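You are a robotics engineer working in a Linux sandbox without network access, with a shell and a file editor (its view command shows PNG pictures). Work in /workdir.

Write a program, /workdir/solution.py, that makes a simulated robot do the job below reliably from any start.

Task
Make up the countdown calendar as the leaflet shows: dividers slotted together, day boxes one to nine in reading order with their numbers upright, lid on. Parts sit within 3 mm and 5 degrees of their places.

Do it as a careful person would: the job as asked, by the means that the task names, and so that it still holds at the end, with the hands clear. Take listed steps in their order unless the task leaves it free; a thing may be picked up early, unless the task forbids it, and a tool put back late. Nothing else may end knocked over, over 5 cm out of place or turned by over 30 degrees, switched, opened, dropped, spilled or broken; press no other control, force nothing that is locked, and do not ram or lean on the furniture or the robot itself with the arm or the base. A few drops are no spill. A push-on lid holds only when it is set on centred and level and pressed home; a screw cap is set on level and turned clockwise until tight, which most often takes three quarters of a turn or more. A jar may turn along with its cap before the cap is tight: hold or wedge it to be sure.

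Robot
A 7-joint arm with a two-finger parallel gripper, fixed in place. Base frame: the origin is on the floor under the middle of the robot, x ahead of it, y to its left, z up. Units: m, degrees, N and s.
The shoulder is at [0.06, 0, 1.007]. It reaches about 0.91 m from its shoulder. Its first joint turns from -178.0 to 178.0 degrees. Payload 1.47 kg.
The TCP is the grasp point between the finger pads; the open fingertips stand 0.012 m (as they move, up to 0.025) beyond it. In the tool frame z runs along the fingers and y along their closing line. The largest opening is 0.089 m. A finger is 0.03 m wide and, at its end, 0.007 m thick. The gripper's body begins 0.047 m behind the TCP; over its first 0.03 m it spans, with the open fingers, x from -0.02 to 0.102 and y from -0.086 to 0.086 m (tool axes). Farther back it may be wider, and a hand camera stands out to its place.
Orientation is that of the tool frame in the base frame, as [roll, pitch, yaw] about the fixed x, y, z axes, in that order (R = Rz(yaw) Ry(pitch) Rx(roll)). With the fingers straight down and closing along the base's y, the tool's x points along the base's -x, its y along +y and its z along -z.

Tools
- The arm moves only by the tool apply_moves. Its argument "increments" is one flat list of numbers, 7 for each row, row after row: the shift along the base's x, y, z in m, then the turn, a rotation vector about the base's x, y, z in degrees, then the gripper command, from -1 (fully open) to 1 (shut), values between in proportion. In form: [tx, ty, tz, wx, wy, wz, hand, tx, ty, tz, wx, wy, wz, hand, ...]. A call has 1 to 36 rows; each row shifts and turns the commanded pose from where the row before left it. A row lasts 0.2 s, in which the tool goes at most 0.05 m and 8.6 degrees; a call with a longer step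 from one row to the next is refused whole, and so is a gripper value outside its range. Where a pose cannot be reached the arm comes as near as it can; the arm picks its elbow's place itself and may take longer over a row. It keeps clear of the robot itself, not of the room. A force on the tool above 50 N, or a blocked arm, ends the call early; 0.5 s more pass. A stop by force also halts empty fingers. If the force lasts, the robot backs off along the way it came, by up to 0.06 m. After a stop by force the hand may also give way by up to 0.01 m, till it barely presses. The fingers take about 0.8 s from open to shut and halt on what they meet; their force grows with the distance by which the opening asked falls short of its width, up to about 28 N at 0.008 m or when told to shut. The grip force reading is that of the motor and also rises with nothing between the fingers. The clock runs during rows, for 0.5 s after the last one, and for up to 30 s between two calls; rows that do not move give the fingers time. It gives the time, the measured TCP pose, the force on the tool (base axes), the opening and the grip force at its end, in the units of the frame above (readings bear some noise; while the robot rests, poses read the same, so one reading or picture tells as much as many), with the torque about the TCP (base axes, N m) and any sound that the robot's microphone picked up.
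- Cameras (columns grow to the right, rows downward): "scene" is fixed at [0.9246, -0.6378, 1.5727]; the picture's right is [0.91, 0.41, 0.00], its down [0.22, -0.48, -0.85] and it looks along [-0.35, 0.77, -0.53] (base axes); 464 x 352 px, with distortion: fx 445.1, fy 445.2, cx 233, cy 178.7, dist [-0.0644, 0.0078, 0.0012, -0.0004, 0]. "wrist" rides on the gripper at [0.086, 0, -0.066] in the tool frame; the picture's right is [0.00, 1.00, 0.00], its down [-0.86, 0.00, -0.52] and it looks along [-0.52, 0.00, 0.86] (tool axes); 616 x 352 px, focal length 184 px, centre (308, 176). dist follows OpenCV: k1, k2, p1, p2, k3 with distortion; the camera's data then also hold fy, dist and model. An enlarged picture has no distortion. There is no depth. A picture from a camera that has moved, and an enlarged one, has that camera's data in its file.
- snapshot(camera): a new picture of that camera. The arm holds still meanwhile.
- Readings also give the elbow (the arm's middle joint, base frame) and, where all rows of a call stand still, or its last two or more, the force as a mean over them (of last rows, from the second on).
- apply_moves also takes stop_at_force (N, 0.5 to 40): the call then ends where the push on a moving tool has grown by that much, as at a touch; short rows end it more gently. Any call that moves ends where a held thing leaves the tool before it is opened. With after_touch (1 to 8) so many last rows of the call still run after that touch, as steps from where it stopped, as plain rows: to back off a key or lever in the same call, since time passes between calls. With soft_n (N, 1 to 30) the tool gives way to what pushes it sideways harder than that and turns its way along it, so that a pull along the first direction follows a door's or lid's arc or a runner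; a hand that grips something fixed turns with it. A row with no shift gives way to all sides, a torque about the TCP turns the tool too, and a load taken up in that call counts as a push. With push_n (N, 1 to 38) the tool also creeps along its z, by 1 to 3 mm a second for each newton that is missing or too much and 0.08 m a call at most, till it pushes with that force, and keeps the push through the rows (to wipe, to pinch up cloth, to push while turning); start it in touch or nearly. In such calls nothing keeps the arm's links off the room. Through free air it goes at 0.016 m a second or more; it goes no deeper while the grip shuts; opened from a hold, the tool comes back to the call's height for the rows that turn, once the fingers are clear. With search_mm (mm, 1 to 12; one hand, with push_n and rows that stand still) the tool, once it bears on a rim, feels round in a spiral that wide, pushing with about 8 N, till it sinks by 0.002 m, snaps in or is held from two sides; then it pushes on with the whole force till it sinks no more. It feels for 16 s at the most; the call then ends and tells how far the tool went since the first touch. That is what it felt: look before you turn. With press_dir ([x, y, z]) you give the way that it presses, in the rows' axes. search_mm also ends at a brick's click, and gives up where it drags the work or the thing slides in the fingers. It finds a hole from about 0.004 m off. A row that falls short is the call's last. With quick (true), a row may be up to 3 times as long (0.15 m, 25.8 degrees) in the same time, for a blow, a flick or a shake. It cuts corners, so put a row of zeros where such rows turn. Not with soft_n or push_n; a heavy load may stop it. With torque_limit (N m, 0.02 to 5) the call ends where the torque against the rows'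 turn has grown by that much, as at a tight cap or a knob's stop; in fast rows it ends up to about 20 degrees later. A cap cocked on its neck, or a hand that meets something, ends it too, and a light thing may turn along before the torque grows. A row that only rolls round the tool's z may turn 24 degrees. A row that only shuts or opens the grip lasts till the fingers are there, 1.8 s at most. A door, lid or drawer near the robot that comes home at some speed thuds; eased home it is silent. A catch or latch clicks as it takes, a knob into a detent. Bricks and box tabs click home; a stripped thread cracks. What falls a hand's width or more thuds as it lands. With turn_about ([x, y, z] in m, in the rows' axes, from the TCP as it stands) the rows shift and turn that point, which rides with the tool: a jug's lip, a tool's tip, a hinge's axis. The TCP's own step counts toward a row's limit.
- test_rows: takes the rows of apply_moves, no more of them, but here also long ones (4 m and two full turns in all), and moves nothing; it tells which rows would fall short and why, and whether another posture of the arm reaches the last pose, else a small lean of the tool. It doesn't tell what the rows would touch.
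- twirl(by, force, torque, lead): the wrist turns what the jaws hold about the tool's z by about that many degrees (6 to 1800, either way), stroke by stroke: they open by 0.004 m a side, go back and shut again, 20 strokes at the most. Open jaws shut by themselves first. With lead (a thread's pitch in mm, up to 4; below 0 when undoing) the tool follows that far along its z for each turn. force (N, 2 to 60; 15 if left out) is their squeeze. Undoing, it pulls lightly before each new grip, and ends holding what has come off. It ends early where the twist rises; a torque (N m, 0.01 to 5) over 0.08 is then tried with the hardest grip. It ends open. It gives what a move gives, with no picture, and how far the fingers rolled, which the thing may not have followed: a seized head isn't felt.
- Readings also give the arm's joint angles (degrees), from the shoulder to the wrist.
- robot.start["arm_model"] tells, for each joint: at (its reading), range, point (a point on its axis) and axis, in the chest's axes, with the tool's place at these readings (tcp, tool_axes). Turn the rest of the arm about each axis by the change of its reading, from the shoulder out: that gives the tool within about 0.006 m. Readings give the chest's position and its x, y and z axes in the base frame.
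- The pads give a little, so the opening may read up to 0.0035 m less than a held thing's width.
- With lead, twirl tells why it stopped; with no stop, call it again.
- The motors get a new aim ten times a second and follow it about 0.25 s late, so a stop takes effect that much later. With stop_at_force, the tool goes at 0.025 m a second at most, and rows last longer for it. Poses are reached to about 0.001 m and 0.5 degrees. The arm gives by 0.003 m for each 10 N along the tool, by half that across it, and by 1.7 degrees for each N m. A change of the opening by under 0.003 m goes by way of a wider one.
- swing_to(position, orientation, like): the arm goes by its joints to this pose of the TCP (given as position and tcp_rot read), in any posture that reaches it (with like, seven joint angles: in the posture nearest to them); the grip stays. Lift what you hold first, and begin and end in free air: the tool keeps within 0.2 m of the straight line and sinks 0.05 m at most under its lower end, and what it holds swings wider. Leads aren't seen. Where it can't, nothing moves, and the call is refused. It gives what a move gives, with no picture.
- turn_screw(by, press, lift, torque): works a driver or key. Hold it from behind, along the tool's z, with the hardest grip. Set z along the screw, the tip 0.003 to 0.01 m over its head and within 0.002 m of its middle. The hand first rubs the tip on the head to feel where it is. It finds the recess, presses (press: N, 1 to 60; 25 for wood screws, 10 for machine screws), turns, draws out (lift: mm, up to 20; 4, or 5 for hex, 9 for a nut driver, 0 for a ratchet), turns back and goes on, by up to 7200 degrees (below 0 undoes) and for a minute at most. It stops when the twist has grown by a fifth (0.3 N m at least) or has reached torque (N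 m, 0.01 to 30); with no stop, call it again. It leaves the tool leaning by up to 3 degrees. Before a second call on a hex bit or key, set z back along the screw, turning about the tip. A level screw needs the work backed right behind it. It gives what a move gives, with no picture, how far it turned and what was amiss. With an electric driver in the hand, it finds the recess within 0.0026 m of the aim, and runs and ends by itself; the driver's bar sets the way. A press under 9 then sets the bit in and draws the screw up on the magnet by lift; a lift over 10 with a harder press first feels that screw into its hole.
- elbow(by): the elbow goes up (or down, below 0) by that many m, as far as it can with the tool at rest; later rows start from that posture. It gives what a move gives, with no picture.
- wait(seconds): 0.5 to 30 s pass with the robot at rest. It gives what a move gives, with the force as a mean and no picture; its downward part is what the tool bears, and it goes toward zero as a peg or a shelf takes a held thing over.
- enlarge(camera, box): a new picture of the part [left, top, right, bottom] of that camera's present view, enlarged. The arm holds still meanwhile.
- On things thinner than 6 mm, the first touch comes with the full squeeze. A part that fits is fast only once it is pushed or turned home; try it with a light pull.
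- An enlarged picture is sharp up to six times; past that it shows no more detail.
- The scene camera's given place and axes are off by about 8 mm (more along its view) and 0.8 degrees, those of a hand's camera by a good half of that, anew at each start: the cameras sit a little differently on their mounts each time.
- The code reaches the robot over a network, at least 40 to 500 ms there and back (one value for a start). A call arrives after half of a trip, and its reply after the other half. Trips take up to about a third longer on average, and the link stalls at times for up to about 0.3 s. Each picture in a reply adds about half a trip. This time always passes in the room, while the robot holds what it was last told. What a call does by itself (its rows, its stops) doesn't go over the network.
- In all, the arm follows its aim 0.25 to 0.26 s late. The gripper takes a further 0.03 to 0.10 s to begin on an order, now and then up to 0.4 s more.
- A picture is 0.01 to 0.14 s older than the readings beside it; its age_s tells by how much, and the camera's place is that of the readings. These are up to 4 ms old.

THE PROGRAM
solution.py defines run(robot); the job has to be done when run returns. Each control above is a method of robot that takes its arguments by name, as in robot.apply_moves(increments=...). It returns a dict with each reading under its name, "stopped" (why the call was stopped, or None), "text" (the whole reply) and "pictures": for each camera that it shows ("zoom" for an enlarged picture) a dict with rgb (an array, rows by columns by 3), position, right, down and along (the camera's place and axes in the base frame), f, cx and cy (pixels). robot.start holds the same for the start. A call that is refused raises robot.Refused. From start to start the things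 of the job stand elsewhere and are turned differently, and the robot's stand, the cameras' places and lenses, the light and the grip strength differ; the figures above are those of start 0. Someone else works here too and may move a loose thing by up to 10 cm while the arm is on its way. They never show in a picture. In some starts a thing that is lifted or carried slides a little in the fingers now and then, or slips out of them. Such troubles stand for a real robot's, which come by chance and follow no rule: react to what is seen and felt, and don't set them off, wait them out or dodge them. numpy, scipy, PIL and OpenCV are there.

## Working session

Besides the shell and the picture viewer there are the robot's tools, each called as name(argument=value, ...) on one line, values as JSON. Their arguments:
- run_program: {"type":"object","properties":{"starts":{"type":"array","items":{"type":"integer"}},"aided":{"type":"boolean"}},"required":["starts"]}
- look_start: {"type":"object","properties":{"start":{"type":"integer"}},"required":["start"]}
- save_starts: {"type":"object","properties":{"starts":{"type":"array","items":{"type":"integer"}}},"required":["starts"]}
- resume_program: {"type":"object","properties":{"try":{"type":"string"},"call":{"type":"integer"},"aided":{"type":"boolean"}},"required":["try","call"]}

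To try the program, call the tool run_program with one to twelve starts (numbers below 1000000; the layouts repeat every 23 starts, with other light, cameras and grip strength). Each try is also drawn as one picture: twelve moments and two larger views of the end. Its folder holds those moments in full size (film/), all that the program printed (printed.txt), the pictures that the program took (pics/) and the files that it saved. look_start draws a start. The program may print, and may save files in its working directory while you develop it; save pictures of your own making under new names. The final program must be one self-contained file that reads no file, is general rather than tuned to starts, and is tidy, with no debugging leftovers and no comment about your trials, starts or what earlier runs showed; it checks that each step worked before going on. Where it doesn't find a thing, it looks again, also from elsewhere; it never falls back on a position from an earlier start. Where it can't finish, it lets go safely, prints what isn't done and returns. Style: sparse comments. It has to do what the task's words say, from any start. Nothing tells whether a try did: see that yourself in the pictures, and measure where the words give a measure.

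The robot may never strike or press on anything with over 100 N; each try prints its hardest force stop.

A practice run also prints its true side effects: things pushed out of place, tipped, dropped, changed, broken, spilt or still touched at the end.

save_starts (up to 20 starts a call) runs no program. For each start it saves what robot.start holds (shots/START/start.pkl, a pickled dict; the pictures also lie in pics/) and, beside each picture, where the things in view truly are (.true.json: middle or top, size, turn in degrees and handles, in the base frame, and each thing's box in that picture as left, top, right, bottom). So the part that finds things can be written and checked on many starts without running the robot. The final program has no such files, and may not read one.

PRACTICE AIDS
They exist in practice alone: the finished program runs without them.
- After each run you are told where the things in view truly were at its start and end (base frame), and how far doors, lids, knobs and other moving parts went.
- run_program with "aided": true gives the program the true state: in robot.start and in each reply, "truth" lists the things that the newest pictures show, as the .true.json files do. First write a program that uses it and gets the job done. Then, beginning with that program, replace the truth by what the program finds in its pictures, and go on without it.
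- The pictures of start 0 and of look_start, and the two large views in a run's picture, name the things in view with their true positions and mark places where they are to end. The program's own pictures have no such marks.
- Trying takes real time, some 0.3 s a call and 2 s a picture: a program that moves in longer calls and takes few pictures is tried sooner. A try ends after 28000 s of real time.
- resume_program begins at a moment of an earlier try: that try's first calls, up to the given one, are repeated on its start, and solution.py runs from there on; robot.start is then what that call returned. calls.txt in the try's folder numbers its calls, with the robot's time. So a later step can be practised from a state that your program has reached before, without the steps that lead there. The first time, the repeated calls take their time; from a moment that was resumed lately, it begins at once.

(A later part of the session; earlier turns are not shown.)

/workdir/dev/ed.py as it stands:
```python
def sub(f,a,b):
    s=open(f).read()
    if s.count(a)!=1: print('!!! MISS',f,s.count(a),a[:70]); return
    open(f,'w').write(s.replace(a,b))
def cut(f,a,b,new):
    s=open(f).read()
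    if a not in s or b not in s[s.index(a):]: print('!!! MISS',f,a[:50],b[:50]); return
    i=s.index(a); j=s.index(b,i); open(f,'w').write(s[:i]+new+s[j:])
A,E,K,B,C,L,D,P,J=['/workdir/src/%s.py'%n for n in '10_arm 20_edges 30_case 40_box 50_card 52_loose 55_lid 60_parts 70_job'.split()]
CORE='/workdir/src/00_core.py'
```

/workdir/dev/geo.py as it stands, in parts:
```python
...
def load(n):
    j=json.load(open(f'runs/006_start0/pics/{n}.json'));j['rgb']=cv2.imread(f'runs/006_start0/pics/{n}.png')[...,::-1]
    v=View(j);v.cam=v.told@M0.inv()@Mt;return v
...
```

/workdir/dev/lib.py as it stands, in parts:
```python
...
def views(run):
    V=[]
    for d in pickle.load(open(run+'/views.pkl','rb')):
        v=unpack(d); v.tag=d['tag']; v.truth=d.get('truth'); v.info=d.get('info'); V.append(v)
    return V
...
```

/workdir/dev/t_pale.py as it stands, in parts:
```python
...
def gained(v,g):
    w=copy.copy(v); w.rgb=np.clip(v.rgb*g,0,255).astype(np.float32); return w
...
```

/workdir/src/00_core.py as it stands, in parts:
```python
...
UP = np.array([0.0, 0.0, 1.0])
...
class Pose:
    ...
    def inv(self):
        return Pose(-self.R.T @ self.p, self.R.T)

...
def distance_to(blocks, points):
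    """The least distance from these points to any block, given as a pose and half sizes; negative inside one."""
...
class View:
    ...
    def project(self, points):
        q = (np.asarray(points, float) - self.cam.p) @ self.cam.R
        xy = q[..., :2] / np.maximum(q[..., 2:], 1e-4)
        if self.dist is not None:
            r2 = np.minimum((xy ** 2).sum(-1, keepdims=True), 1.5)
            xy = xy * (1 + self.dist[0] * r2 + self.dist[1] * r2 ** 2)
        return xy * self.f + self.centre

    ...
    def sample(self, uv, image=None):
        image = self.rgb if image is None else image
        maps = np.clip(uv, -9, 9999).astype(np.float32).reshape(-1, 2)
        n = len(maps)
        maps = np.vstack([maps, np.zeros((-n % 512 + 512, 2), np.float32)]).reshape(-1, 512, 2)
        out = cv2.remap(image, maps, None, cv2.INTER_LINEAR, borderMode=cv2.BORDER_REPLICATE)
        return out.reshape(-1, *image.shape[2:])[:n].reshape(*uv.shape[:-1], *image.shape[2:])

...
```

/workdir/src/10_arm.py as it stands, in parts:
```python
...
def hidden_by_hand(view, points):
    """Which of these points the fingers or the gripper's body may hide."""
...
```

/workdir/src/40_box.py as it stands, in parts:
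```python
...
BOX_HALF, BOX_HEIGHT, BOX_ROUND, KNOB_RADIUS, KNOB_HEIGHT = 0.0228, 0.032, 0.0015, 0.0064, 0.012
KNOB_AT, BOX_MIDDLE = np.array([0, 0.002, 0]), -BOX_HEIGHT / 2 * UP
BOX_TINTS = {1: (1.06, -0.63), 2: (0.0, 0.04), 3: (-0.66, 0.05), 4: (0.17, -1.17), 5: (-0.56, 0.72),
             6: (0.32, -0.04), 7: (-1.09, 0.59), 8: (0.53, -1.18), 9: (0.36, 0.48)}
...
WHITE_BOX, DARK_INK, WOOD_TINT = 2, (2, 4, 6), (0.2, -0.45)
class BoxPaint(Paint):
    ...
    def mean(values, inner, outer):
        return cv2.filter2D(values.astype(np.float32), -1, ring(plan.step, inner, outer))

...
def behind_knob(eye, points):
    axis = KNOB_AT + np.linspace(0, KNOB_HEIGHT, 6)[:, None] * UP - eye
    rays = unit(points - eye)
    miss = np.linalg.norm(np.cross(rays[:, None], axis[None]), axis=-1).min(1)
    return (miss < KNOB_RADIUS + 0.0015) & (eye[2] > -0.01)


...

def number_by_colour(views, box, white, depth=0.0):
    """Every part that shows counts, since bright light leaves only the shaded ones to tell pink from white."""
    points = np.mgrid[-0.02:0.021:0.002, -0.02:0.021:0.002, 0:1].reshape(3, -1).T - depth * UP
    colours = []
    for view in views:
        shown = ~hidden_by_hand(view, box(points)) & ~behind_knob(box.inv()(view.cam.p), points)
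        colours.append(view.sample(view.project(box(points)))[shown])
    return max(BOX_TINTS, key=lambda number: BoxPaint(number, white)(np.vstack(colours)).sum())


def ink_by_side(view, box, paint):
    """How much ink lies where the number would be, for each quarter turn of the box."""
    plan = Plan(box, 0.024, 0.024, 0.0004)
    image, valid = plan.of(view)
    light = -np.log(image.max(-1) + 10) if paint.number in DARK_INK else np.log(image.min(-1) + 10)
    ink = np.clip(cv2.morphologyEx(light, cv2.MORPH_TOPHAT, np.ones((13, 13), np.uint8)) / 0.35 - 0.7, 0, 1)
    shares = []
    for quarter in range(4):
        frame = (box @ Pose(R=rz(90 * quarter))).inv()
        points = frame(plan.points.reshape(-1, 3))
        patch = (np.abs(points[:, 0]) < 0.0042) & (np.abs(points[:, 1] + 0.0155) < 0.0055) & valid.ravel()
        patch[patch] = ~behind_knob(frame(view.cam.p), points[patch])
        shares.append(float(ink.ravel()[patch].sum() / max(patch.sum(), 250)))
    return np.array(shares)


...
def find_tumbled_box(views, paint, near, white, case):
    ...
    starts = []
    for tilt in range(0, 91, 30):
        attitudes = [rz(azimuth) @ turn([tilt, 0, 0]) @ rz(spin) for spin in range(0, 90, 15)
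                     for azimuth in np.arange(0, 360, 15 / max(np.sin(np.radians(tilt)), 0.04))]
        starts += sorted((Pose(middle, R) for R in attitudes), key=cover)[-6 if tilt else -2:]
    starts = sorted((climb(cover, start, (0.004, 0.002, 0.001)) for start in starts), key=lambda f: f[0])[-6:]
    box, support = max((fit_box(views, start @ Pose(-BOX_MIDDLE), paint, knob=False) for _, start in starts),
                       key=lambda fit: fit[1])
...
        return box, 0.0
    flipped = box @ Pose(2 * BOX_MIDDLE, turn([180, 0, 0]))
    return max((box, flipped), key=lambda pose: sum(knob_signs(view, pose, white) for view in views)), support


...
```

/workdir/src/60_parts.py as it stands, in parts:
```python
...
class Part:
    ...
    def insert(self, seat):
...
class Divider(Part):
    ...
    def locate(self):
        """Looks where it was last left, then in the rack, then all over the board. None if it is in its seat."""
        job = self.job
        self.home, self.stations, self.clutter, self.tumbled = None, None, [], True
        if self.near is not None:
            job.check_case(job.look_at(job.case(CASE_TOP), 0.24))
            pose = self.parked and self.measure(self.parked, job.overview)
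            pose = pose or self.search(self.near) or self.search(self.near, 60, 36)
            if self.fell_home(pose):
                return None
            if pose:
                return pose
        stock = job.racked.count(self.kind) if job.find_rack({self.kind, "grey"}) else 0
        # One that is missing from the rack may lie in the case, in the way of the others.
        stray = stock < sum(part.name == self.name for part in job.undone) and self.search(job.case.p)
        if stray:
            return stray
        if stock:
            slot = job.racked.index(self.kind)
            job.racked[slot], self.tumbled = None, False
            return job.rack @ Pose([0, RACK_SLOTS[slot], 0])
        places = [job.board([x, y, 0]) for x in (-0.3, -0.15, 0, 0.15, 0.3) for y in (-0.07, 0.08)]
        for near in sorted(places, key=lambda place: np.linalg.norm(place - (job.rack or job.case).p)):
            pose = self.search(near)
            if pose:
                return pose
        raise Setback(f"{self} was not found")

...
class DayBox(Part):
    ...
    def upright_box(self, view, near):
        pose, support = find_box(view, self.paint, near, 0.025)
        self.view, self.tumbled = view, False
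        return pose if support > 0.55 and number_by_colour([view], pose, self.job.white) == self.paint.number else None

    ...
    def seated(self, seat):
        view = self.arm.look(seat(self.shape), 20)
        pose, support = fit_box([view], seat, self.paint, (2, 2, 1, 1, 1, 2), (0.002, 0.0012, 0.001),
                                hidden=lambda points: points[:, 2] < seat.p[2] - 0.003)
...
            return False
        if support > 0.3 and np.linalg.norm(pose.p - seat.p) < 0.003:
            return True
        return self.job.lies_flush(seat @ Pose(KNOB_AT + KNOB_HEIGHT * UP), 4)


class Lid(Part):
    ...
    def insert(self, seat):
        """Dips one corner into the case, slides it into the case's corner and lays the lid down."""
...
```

```bash
cd /workdir; cat > /tmp/t.py <<'E'
import sys; sys.path.insert(0,'/workdir/dev')
from t_pale import *
D=pickle.load(open('/tmp/tops.pkl','rb'))
for W in (0.1,0.03,0.01):
  for target in (50,0,130,150,175,200):
    own=[];oth={}
    for r,i,kind,k,w,L,c,_ in D:
        g=np.clip(c*(target or L)/L,0,255); wt=np.where(g.max(1)>248,W,1)
        sc={n:float(BoxPaint(n,w)(g)@wt) for n in BOX_TINTS}; m=max(sc.values())
        own.append((round(sc[k]/m,2),k))
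        for n in sc:
            if n!=k and sc[n]/m>0.45: oth.setdefault((k,n),[]).append(round(sc[n]/m,2))
    print(W,target,'own',sorted(own)[:4],'others',{k:(len(v),sorted(v)[-2:]) for k,v in oth.items()})
E
python3 /tmp/t.py
cat > /tmp/t3.py <<'E'
import sys; sys.path.insert(0,'/workdir/dev')
from t_pale import *
D=pickle.load(open('/tmp/tops.pkl','rb')); last=None; res={}
for r,i,kind,k,w,L,c,b in D:
    if kind!='loc' or k not in(4,8): continue
    if r!=last: V=views('/workdir/runs/'+r); last=r
    for target in (0,150,175):
        v=gained(V[i],(target or L)/L)
        for q in (4,8):
            ink=ink_by_side(v,Pose(*b),BoxPaint(q,w)); 
            if q!=k: ink=np.sort(ink)[::-1]
            res.setdefault((target,k,q),[]).append((round(float(ink[0]),2),round(float(ink[1:].max()),2)))
for k,v in sorted(res.items()): print(k,len(v),'pass',sum(a>max(.12,1.5*b) for a,b in v),sorted(v)[:3],sorted(v)[-3:])
E
python3 /tmp/t3.py
```

```text
0.1 50 own [(1.0, 1), (1.0, 1), (1.0, 1), (1.0, 1)] others {(3, 2): (3, [0.57, 0.61]), (1, 2): (1, [0.6]), (8, 4): (1, [0.65])}
0.1 0 own [(1.0, 1), (1.0, 1), (1.0, 1), (1.0, 1)] others {(3, 2): (2, [0.5, 0.53])}
0.1 130 own [(0.82, 8), (0.92, 8), (0.92, 8), (0.94, 8)] others {(2, 6): (12, [0.72, 0.78]), (4, 8): (9, [0.72, 0.78]), (6, 2): (7, [0.67, 0.78]), (8, 4): (12, [1.0, 1.0])}
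0.1 150 own [(0.73, 8), (0.78, 8), (0.78, 8), (0.84, 8)] others {(2, 6): (29, [0.84, 0.86]), (4, 8): (14, [0.99, 1.0]), (8, 4): (22, [1.0, 1.0]), (6, 2): (21, [0.95, 0.96]), (2, 3): (1, [0.59])}
0.1 175 own [(0.63, 8), (0.65, 4), (0.71, 8), (0.75, 4)] others {(2, 6): (45, [0.94, 0.96]), (4, 8): (30, [1.0, 1.0]), (6, 2): (31, [1.0, 1.0]), (8, 4): (37, [1.0, 1.0]), (2, 3): (7, [0.62, 0.62]), (6, 3): (2, [0.52, 0.55])}
0.1 200 own [(0.5, 4), (0.54, 4), (0.67, 4), (0.67, 4)] others {(2, 6): (55, [0.95, 0.97]), (4, 8): (49, [1.0, 1.0]), (6, 2): (39, [1.0, 1.0]), (8, 4): (45, [1.0, 1.0]), (2, 3): (10, [0.63, 0.66]), (6, 3): (4, [0.61, 0.72]), (5, 3): (1, [0.63])}
0.03 50 own [(1.0, 1), (1.0, 1), (1.0, 1), (1.0, 1)] others {(3, 2): (3, [0.57, 0.61]), (1, 2): (1, [0.6]), (8, 4): (1, [0.65])}
0.03 0 own [(1.0, 1), (1.0, 1), (1.0, 1), (1.0, 1)] others {(3, 2): (2, [0.5, 0.53])}
0.03 130 own [(0.82, 8), (0.92, 8), (0.92, 8), (0.94, 8)] others {(2, 6): (2, [0.45, 0.52]), (8, 4): (9, [1.0, 1.0]), (4, 8): (5, [0.64, 0.74]), (6, 2): (4, [0.62, 0.65])}
0.03 150 own [(0.73, 8), (0.78, 8), (0.84, 8), (0.85, 6)] others {(2, 6): (12, [0.62, 0.67]), (8, 4): (20, [1.0, 1.0]), (4, 8): (11, [0.97, 0.98]), (6, 2): (17, [0.95, 1.0]), (4, 2): (1, [0.54])}
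0.03 175 own [(0.63, 8), (0.7, 4), (0.71, 8), (0.77, 6)] others {(2, 6): (21, [0.84, 0.96]), (4, 8): (23, [1.0, 1.0]), (6, 2): (26, [1.0, 1.0]), (8, 4): (33, [1.0, 1.0]), (2, 3): (2, [0.49, 0.62]), (4, 2): (3, [0.62, 0.68])}
0.03 200 own [(0.58, 4), (0.59, 4), (0.7, 6), (0.7, 8)] others {(2, 6): (32, [0.85, 0.97]), (4, 8): (37, [1.0, 1.0]), (6, 2): (35, [1.0, 1.0]), (8, 4): (42, [1.0, 1.0]), (4, 2): (9, [1.0, 1.0]), (2, 3): (2, [0.5, 0.66]), (6, 3): (3, [0.48, 0.54]), (5, 3): (1, [0.63])}
0.01 50 own [(1.0, 1), (1.0, 1), (1.0, 1), (1.0, 1)] others {(3, 2): (3, [0.57, 0.61]), (1, 2): (1, [0.6]), (8, 4): (1, [0.65])}
0.01 0 own [(1.0, 1), (1.0, 1), (1.0, 1), (1.0, 1)] others {(3, 2): (2, [0.5, 0.53])}
0.01 130 own [(0.82, 8), (0.92, 8), (0.92, 8), (0.94, 8)] others {(8, 4): (5, [1.0, 1.0]), (4, 8): (4, [0.55, 0.65]), (4, 2): (2, [0.66, 0.8]), (6, 2): (3, [0.63, 0.72])}
0.01 150 own [(0.64, 6), (0.69, 4), (0.73, 8), (0.78, 8)] others {(8, 4): (18, [1.0, 1.0]), (4, 8): (9, [0.64, 0.86]), (6, 2): (9, [0.94, 1.0]), (4, 2): (2, [1.0, 1.0])}
0.01 175 own [(0.47, 4), (0.52, 4), (0.6, 6), (0.6, 6)] others {(4, 2): (6, [1.0, 1.0]), (4, 8): (16, [0.71, 0.82]), (6, 2): (19, [1.0, 1.0]), (8, 4): (28, [1.0, 1.0]), (2, 6): (5, [0.66, 0.97]), (2, 3): (1, [0.62])}
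0.01 200 own [(0.3, 4), (0.3, 4), (0.47, 4), (0.51, 6)] others {(2, 6): (10, [0.67, 0.97]), (4, 2): (14, [1.0, 1.0]), (4, 8): (24, [0.89, 0.89]), (6, 2): (26, [1.0, 1.0]), (8, 4): (37, [1.0, 1.0]), (2, 3): (1, [0.66]), (5, 3): (1, [0.63])}
(0, 4, 4) 29 pass 29 [(0.29, 0.0), (0.41, 0.0), (0.43, 0.0)] [(0.55, 0.0), (0.55, 0.01), (0.56, 0.0)]
(0, 4, 8) 29 pass 28 [(0.12, 0.0), (0.14, 0.0), (0.16, 0.0)] [(0.63, 0.02), (0.63, 0.03), (0.67, 0.02)]
(0, 8, 4) 26 pass 0 [(0.0, 0.0), (0.0, 0.0), (0.0, 0.0)] [(0.01, 0.0), (0.01, 0.0), (0.01, 0.0)]
(0, 8, 8) 26 pass 26 [(0.49, 0.04), (0.53, 0.06), (0.59, 0.03)] [(0.71, 0.03), (0.71, 0.05), (0.72, 0.04)]
(150, 4, 4) 29 pass 29 [(0.29, 0.0), (0.34, 0.0), (0.35, 0.0)] [(0.54, 0.01), (0.55, 0.0), (0.55, 0.0)]
(150, 4, 8) 29 pass 29 [(0.13, 0.0), (0.16, 0.0), (0.18, 0.0)] [(0.66, 0.02), (0.66, 0.02), (0.72, 0.03)]
(150, 8, 4) 26 pass 0 [(0.0, 0.0), (0.0, 0.0), (0.0, 0.0)] [(0.0, 0.0), (0.0, 0.0), (0.0, 0.0)]
(150, 8, 8) 26 pass 25 [(0.12, 0.07), (0.2, 0.04), (0.23, 0.04)] [(0.71, 0.04), (0.72, 0.04), (0.73, 0.04)]
(175, 4, 4) 29 pass 29 [(0.28, 0.0), (0.28, 0.0), (0.3, 0.0)] [(0.53, 0.0), (0.53, 0.0), (0.54, 0.0)]
(175, 4, 8) 29 pass 29 [(0.14, 0.0), (0.16, 0.0), (0.19, 0.0)] [(0.67, 0.02), (0.67, 0.02), (0.73, 0.04)]
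(175, 8, 4) 26 pass 0 [(0.0, 0.0), (0.0, 0.0), (0.0, 0.0)] [(0.0, 0.0), (0.0, 0.0), (0.0, 0.0)]
(175, 8, 8) 26 pass 23 [(0.03, 0.04), (0.04, 0.04), (0.06, 0.07)] [(0.71, 0.04), (0.72, 0.04), (0.72, 0.04)]
```

```bash
cd /workdir; sed -i 's/wt=np.where(g.max(1)>248,W,1)/lv=g.max(1); wt=np.where(lv>248,W,lv>F*np.median(lv))/; s/for W in (0.1,0.03,0.01):/for W,F in ((0.1,0.6),(0.03,0.6),(0.03,0.75)):/; s/print(W,/print(W,F,/; s/(50,0,130,150,175,200)/(0,150,175,200)/' /tmp/t.py; sed -i 's/{k:(len(v),sorted(v)\[-2:\])/{k:(len(v),sum(x>=1 for x in v),max(v))/' /tmp/t.py; python3 /tmp/t.py
```

```text
0.1 0.6 0 own [(1.0, 1), (1.0, 1), (1.0, 1), (1.0, 1)] others {(3, 2): (2, 0, 0.61)}
0.1 0.6 150 own [(0.73, 8), (0.78, 8), (0.78, 8), (0.84, 8)] others {(2, 6): (30, 0, 0.96), (4, 8): (14, 2, 1.0), (8, 4): (22, 7, 1.0), (6, 2): (20, 0, 0.92), (2, 3): (2, 0, 0.66)}
0.1 0.6 175 own [(0.62, 4), (0.63, 8), (0.71, 8), (0.73, 4)] others {(2, 6): (48, 2, 1.0), (4, 8): (31, 8, 1.0), (6, 2): (31, 0, 0.99), (8, 4): (37, 15, 1.0), (2, 3): (10, 0, 0.7), (6, 3): (3, 0, 0.58)}
0.1 0.6 200 own [(0.45, 4), (0.49, 4), (0.62, 4), (0.63, 4)] others {(2, 6): (56, 3, 1.0), (4, 8): (49, 14, 1.0), (6, 2): (39, 0, 0.99), (8, 4): (45, 20, 1.0), (2, 3): (13, 0, 0.66), (6, 3): (8, 0, 0.77), (5, 3): (1, 0, 0.63)}
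0.03 0.6 0 own [(1.0, 1), (1.0, 1), (1.0, 1), (1.0, 1)] others {(3, 2): (2, 0, 0.61)}
0.03 0.6 150 own [(0.73, 8), (0.78, 8), (0.84, 8), (0.86, 8)] others {(2, 6): (16, 0, 0.91), (8, 4): (20, 7, 1.0), (4, 8): (11, 1, 1.0), (6, 2): (14, 0, 0.86), (2, 3): (2, 0, 0.62)}
0.03 0.6 175 own [(0.62, 4), (0.63, 8), (0.71, 8), (0.75, 4)] others {(2, 6): (31, 2, 1.0), (4, 8): (24, 7, 1.0), (8, 4): (33, 15, 1.0), (2, 3): (4, 0, 0.7), (6, 2): (23, 0, 0.99), (6, 3): (1, 0, 0.48)}
0.03 0.6 200 own [(0.45, 4), (0.6, 4), (0.62, 4), (0.7, 8)] others {(2, 6): (42, 3, 1.0), (4, 8): (40, 12, 1.0), (6, 2): (35, 0, 0.98), (8, 4): (42, 19, 1.0), (2, 3): (8, 0, 0.66), (6, 3): (4, 0, 0.66), (5, 3): (1, 0, 0.63)}
0.03 0.75 0 own [(1.0, 1), (1.0, 1), (1.0, 1), (1.0, 1)] others {(3, 2): (4, 0, 0.98), (9, 2): (1, 0, 0.5), (1, 2): (1, 0, 0.56)}
0.03 0.75 150 own [(0.73, 8), (0.78, 8), (0.84, 8), (0.86, 8)] others {(2, 6): (19, 0, 0.91), (8, 4): (20, 7, 1.0), (4, 8): (12, 1, 1.0), (6, 2): (14, 0, 0.86), (2, 3): (2, 0, 0.62)}
0.03 0.75 175 own [(0.62, 4), (0.63, 8), (0.71, 8), (0.72, 4)] others {(2, 6): (34, 2, 1.0), (4, 8): (23, 8, 1.0), (8, 4): (34, 15, 1.0), (2, 3): (7, 0, 0.7), (6, 2): (25, 0, 0.99), (6, 3): (3, 0, 0.55)}
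0.03 0.75 200 own [(0.45, 4), (0.6, 4), (0.61, 4), (0.62, 4)] others {(2, 6): (45, 6, 1.0), (4, 8): (41, 13, 1.0), (6, 2): (35, 2, 1.0), (8, 4): (42, 19, 1.0), (2, 3): (8, 0, 0.7), (6, 3): (4, 0, 0.72), (5, 3): (1, 0, 0.63)}
```

```bash
cd /workdir; cat > /tmp/e.py <<'E'
exec(open('/workdir/dev/ed.py').read())
cut(B,'def number_by_colour','def ink_by_side','''def has_colour(views, box, number, white, depth=0.0):
    """Bright light makes orange look like yellow and pink like white, so the parts in shade count most."""
    points = np.mgrid[-0.02:0.021:0.002, -0.02:0.021:0.002, 0:1].reshape(3, -1).T - depth * UP
    colours = []
    for view in views:
        shown = ~hidden_by_hand(view, box(points)) & ~behind_knob(box.inv()(view.cam.p), points)
        colours.append(view.sample(view.project(box(points)))[shown])
    colours = np.vstack(colours)
    level = colours.max(1)
    weight = np.where(level > 248, 0.03, level > 0.6 * np.median(level))
    votes = {other: BoxPaint(other, white)(colours) @ weight for other in BOX_TINTS}
    return votes[number] > (0.99 if number == WHITE_BOX else 0.6) * max(votes.values())


''')
sub(B,'if number_by_colour(views, box, white, BOX_HEIGHT / 2) != paint.number:','if not has_colour(views, box, paint.number, white, BOX_HEIGHT / 2):')
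sub(P,'number_by_colour([view], pose, self.job.white) == self.paint.number','has_colour([view], pose, self.paint.number, self.job.white)')
sub(P,'if number_by_colour([view], pose, self.job.white) != self.paint.number:','if not has_colour([view], pose, self.paint.number, self.job.white):')
sub(P,'''            if pose:
                return pose
            self.vain.append(near)''','''            # One that is in its seat already is another box.
            if pose and distance_to(self.job.blocks, pose(BOX_MIDDLE[None])) > -0.008:
                return pose
            self.vain.append(near)''')
E
python3 /tmp/e.py; grep -n number_by_colour src/*.py dev/harness.py; cat > dev/t_cams.py <<'E'
import glob,cv2,numpy as np,sys
def feats(f):
    im=cv2.imread(f).astype(np.float32); g=im.mean(-1); hp=g-cv2.GaussianBlur(g,(0,0),1.2)
    sx=np.hypot(cv2.Sobel(g,-1,1,0),cv2.Sobel(g,-1,0,1)); b=cv2.GaussianBlur(g,(0,0),1.5); sb=np.hypot(cv2.Sobel(b,-1,1,0),cv2.Sobel(b,-1,0,1)); e=sb>np.percentile(sb,99.5)
    w=np.median(im[335:,250:370].reshape(-1,3),0)
    return g.mean(),np.median(np.abs(hp[338:,250:370])),sx[e].mean()/sb[e].mean(),np.log(w[2]/w[1]),np.log(w[0]/np.sqrt(w[1]*w[2]))
if __name__=='__main__':
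  X={}
  for d in sorted(glob.glob('/workdir/runs/0[3-5]*')):
    fs=sorted(glob.glob(d+'/pics/00[1-9]_wrist.png'))
    if len(fs)<2: continue
    im=cv2.imread(fs[1]).astype(float); g=(im[...,1]>im[...,2]*1.15)&(im[...,1]>im[...,0])
    X[int(d.split('start')[1].split('_')[0])]=(np.median(im[g][:,1]),*feats(d+'/pics/000_wrist.png'))
  A=np.array(list(X.values())); np.set_printoptions(precision=2,suppress=True); print(np.corrcoef(A.T)[0]); print(np.percentile(A,[0,50,100],axis=0)); print(np.array([X[k] for k in(134,126,87,70)]))
E
python3 dev/t_cams.py; df -h /workdir | tail -1
```

```text
[ 1.    0.7   0.01  0.16  0.05 -0.17]
[[ 71.    88.1    0.39   1.51  -0.01  -0.39]
 [ 93.5  109.91   0.73   1.81   0.08  -0.19]
 [147.   159.19   4.11   2.14   0.15  -0.01]]
[[147.   159.19   0.6    1.87   0.13  -0.2 ]
 [128.   151.07   0.53   1.76   0.09  -0.21]
 [128.   115.1    1.26   2.05   0.09  -0.32]
 [126.   149.25   0.47   1.61   0.02  -0.06]]
/dev/vda        252G  7.0G   75G   9% /
```

save_starts(starts=[500,501,502,503,504,505,506,507,508,509,510,511,512,513,514,515,516,517,518,519])

```text
shots/500: start.pkl, pics/000_scene.true.json, pics/000_wrist.true.json
shots/501: start.pkl, pics/000_scene.true.json, pics/000_wrist.true.json
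shots/502: start.pkl, pics/000_scene.true.json, pics/000_wrist.true.json
shots/503: start.pkl, pics/000_scene.true.json, pics/000_wrist.true.json
shots/504: start.pkl, pics/000_scene.true.json, pics/000_wrist.true.json
shots/505: start.pkl, pics/000_scene.true.json, pics/000_wrist.true.json
shots/506: start.pkl, pics/000_scene.true.json, pics/000_wrist.true.json
shots/507: start.pkl, pics/000_scene.true.json, pics/000_wrist.true.json
shots/508: start.pkl, pics/000_scene.true.json, pics/000_wrist.true.json
shots/509: start.pkl, pics/000_scene.true.json, pics/000_wrist.true.json
shots/510: start.pkl, pics/000_scene.true.json, pics/000_wrist.true.json
shots/511: start.pkl, pics/000_scene.true.json, pics/000_wrist.true.json
shots/512: start.pkl, pics/000_scene.true.json, pics/000_wrist.true.json
shots/513: start.pkl, pics/000_scene.true.json, pics/000_wrist.true.json
shots/514: start.pkl, pics/000_scene.true.json, pics/000_wrist.true.json
shots/515: start.pkl, pics/000_scene.true.json, pics/000_wrist.true.json
shots/516: start.pkl, pics/000_scene.true.json, pics/000_wrist.true.json
shots/517: start.pkl, pics/000_scene.true.json, pics/000_wrist.true.json
shots/518: start.pkl, pics/000_scene.true.json, pics/000_wrist.true.json
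shots/519: start.pkl, pics/000_scene.true.json, pics/000_wrist.true.json
```

```bash
cd /workdir && cat src/*.py > solution.py && awk 'length>120' src/*.py; python3 dev/unused.py; python3 -c "import solution" ; wc -l solution.py; diff solution.py dev/backup/solution_053.py
```

```text
never read: ['_', 'run']
grasps {'pose'}
grasps {'pose'}
undefined: set()
attrs never set: []
2437 solution.py
726,730d725
<     def __call__(self, rgb):
<         """White loses the light's colour where the picture is bleached."""
<         like = super().__call__(rgb)
<         return np.maximum(like, (rgb > [248, 248, 225]).all(-1)) if self.number == WHITE_BOX else like
< 
825,836c820,822
< def has_colour(views, box, number, white, depth=0.0):
<     """Bright light makes orange look like yellow and pink like white, so the parts in shade count most."""
<     points = np.mgrid[-0.02:0.021:0.002, -0.02:0.021:0.002, 0:1].reshape(3, -1).T - depth * UP
<     colours = []
<     for view in views:
<         shown = ~hidden_by_hand(view, box(points)) & ~behind_knob(box.inv()(view.cam.p), points)
<         colours.append(view.sample(view.project(box(points)))[shown])
<     colours = np.vstack(colours)
<     level = colours.max(1)
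<     weight = np.where(level > 248, 0.03, level > 0.6 * np.median(level))
<     votes = {other: BoxPaint(other, white)(colours) @ weight for other in BOX_TINTS}
<     return votes[number] > (0.99 if number == WHITE_BOX else 0.6) * max(votes.values())
---
> def number_by_colour(view, box, white, depth=0.0):
>     colours = view.sample(view.project(box(square(0.016 - depth / 4, -depth, 0.002)[:, :3])))
>     return max(BOX_TINTS, key=lambda number: np.median(BoxPaint(number, white)(colours)))
927c913
<     if not has_colour(views, box, paint.number, white, BOX_HEIGHT / 2):
---
>     if number_by_colour(views[0], box, white, BOX_HEIGHT / 2) != paint.number:
1738c1724
<         return pose if support > 0.55 and has_colour([view], pose, self.paint.number, self.job.white) else None
---
>         return pose if support > 0.55 and number_by_colour(view, pose, self.job.white) == self.paint.number else None
1763,1764c1749
<             # One that is in its seat already is another box.
<             if pose and distance_to(self.job.blocks, pose(BOX_MIDDLE[None])) > -0.008:
---
>             if pose:
1816c1801
<         if not has_colour([view], pose, self.paint.number, self.job.white):
---
>         if number_by_colour(view, pose, self.job.white) != self.paint.number:
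```

```bash
cd /workdir && cat dev/t_cams.py; ls shots | tr '\n' ' '
```

```text
import glob,cv2,numpy as np,sys
def feats(f):
    im=cv2.imread(f).astype(np.float32); g=im.mean(-1); hp=g-cv2.GaussianBlur(g,(0,0),1.2)
    sx=np.hypot(cv2.Sobel(g,-1,1,0),cv2.Sobel(g,-1,0,1)); b=cv2.GaussianBlur(g,(0,0),1.5); sb=np.hypot(cv2.Sobel(b,-1,1,0),cv2.Sobel(b,-1,0,1)); e=sb>np.percentile(sb,99.5)
    w=np.median(im[335:,250:370].reshape(-1,3),0)
    return g.mean(),np.median(np.abs(hp[338:,250:370])),sx[e].mean()/sb[e].mean(),np.log(w[2]/w[1]),np.log(w[0]/np.sqrt(w[1]*w[2]))
if __name__=='__main__':
  X={}
  for d in sorted(glob.glob('/workdir/runs/0[3-5]*')):
    fs=sorted(glob.glob(d+'/pics/00[1-9]_wrist.png'))
    if len(fs)<2: continue
    im=cv2.imread(fs[1]).astype(float); g=(im[...,1]>im[...,2]*1.15)&(im[...,1]>im[...,0])
    X[int(d.split('start')[1].split('_')[0])]=(np.median(im[g][:,1]),*feats(d+'/pics/000_wrist.png'))
  A=np.array(list(X.values())); np.set_printoptions(precision=2,suppress=True); print(np.corrcoef(A.T)[0]); print(np.percentile(A,[0,50,100],axis=0)); print(np.array([X[k] for k in(134,126,87,70)]))
0 1 10 11 12 13 14 15 16 17 18 19 2 20 21 22 23 24 25 26 27 28 29 3 30 31 4 5 500 501 502 503 504 505 506 507 508 509 510 511 512 513 514 515 516 517 518 519 6 7 8 9 
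```

```bash
cd /workdir && cp solution.py dev/backup/solution_055.py && python3 - <<'E'
import sys; sys.path.insert(0,'dev')
from t_cams import feats
import numpy as np
for s in range(500,520): print(s, np.round(feats(f'shots/{s}/pics/000_wrist.png'),2))
E
```

```text
500 [ 1.0258e+02  1.0400e+00  1.6800e+00  8.0000e-02 -2.1000e-01]
501 [ 1.1509e+02  4.1000e-01  1.8700e+00  9.0000e-02 -1.4000e-01]
502 [ 1.0959e+02  1.9800e+00  1.6000e+00  7.0000e-02 -1.8000e-01]
503 [ 9.654e+01  9.500e-01  1.940e+00 -3.000e-02 -1.000e-01]
504 [ 1.4068e+02  2.4300e+00  1.6500e+00  7.0000e-02 -2.0000e-01]
505 [ 1.1521e+02  5.1000e-01  1.9900e+00 -1.0000e-02 -2.0000e-02]
506 [ 1.1291e+02  6.9000e-01  1.6600e+00  1.1000e-01 -1.9000e-01]
507 [ 1.1433e+02  8.5000e-01  1.4700e+00  1.0000e-01 -3.0000e-01]
508 [100.03   1.69   1.73   0.11  -0.23]
509 [ 1.486e+02  3.900e-01  1.880e+00  6.000e-02 -1.300e-01]
510 [90.37  0.61  2.    0.11 -0.17]
511 [ 1.2004e+02  4.5000e-01  1.9200e+00  4.0000e-02 -8.0000e-02]
512 [126.78   0.88   1.72   0.19  -0.25]
513 [ 1.3763e+02  1.3300e+00  1.7300e+00  4.0000e-02 -1.1000e-01]
514 [ 1.2994e+02  8.3000e-01  2.0000e+00  1.2000e-01 -2.2000e-01]
515 [ 1.1359e+02  4.3000e-01  2.0600e+00  8.0000e-02 -1.5000e-01]
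516 [ 1.0417e+02  4.2000e-01  1.7300e+00  9.0000e-02 -1.7000e-01]
517 [101.55   0.62   1.86   0.16  -0.27]
518 [108.18   3.17   1.86   0.12  -0.44]
519 [ 1.1048e+02  9.3000e-01  1.9700e+00  9.0000e-02 -1.9000e-01]
```

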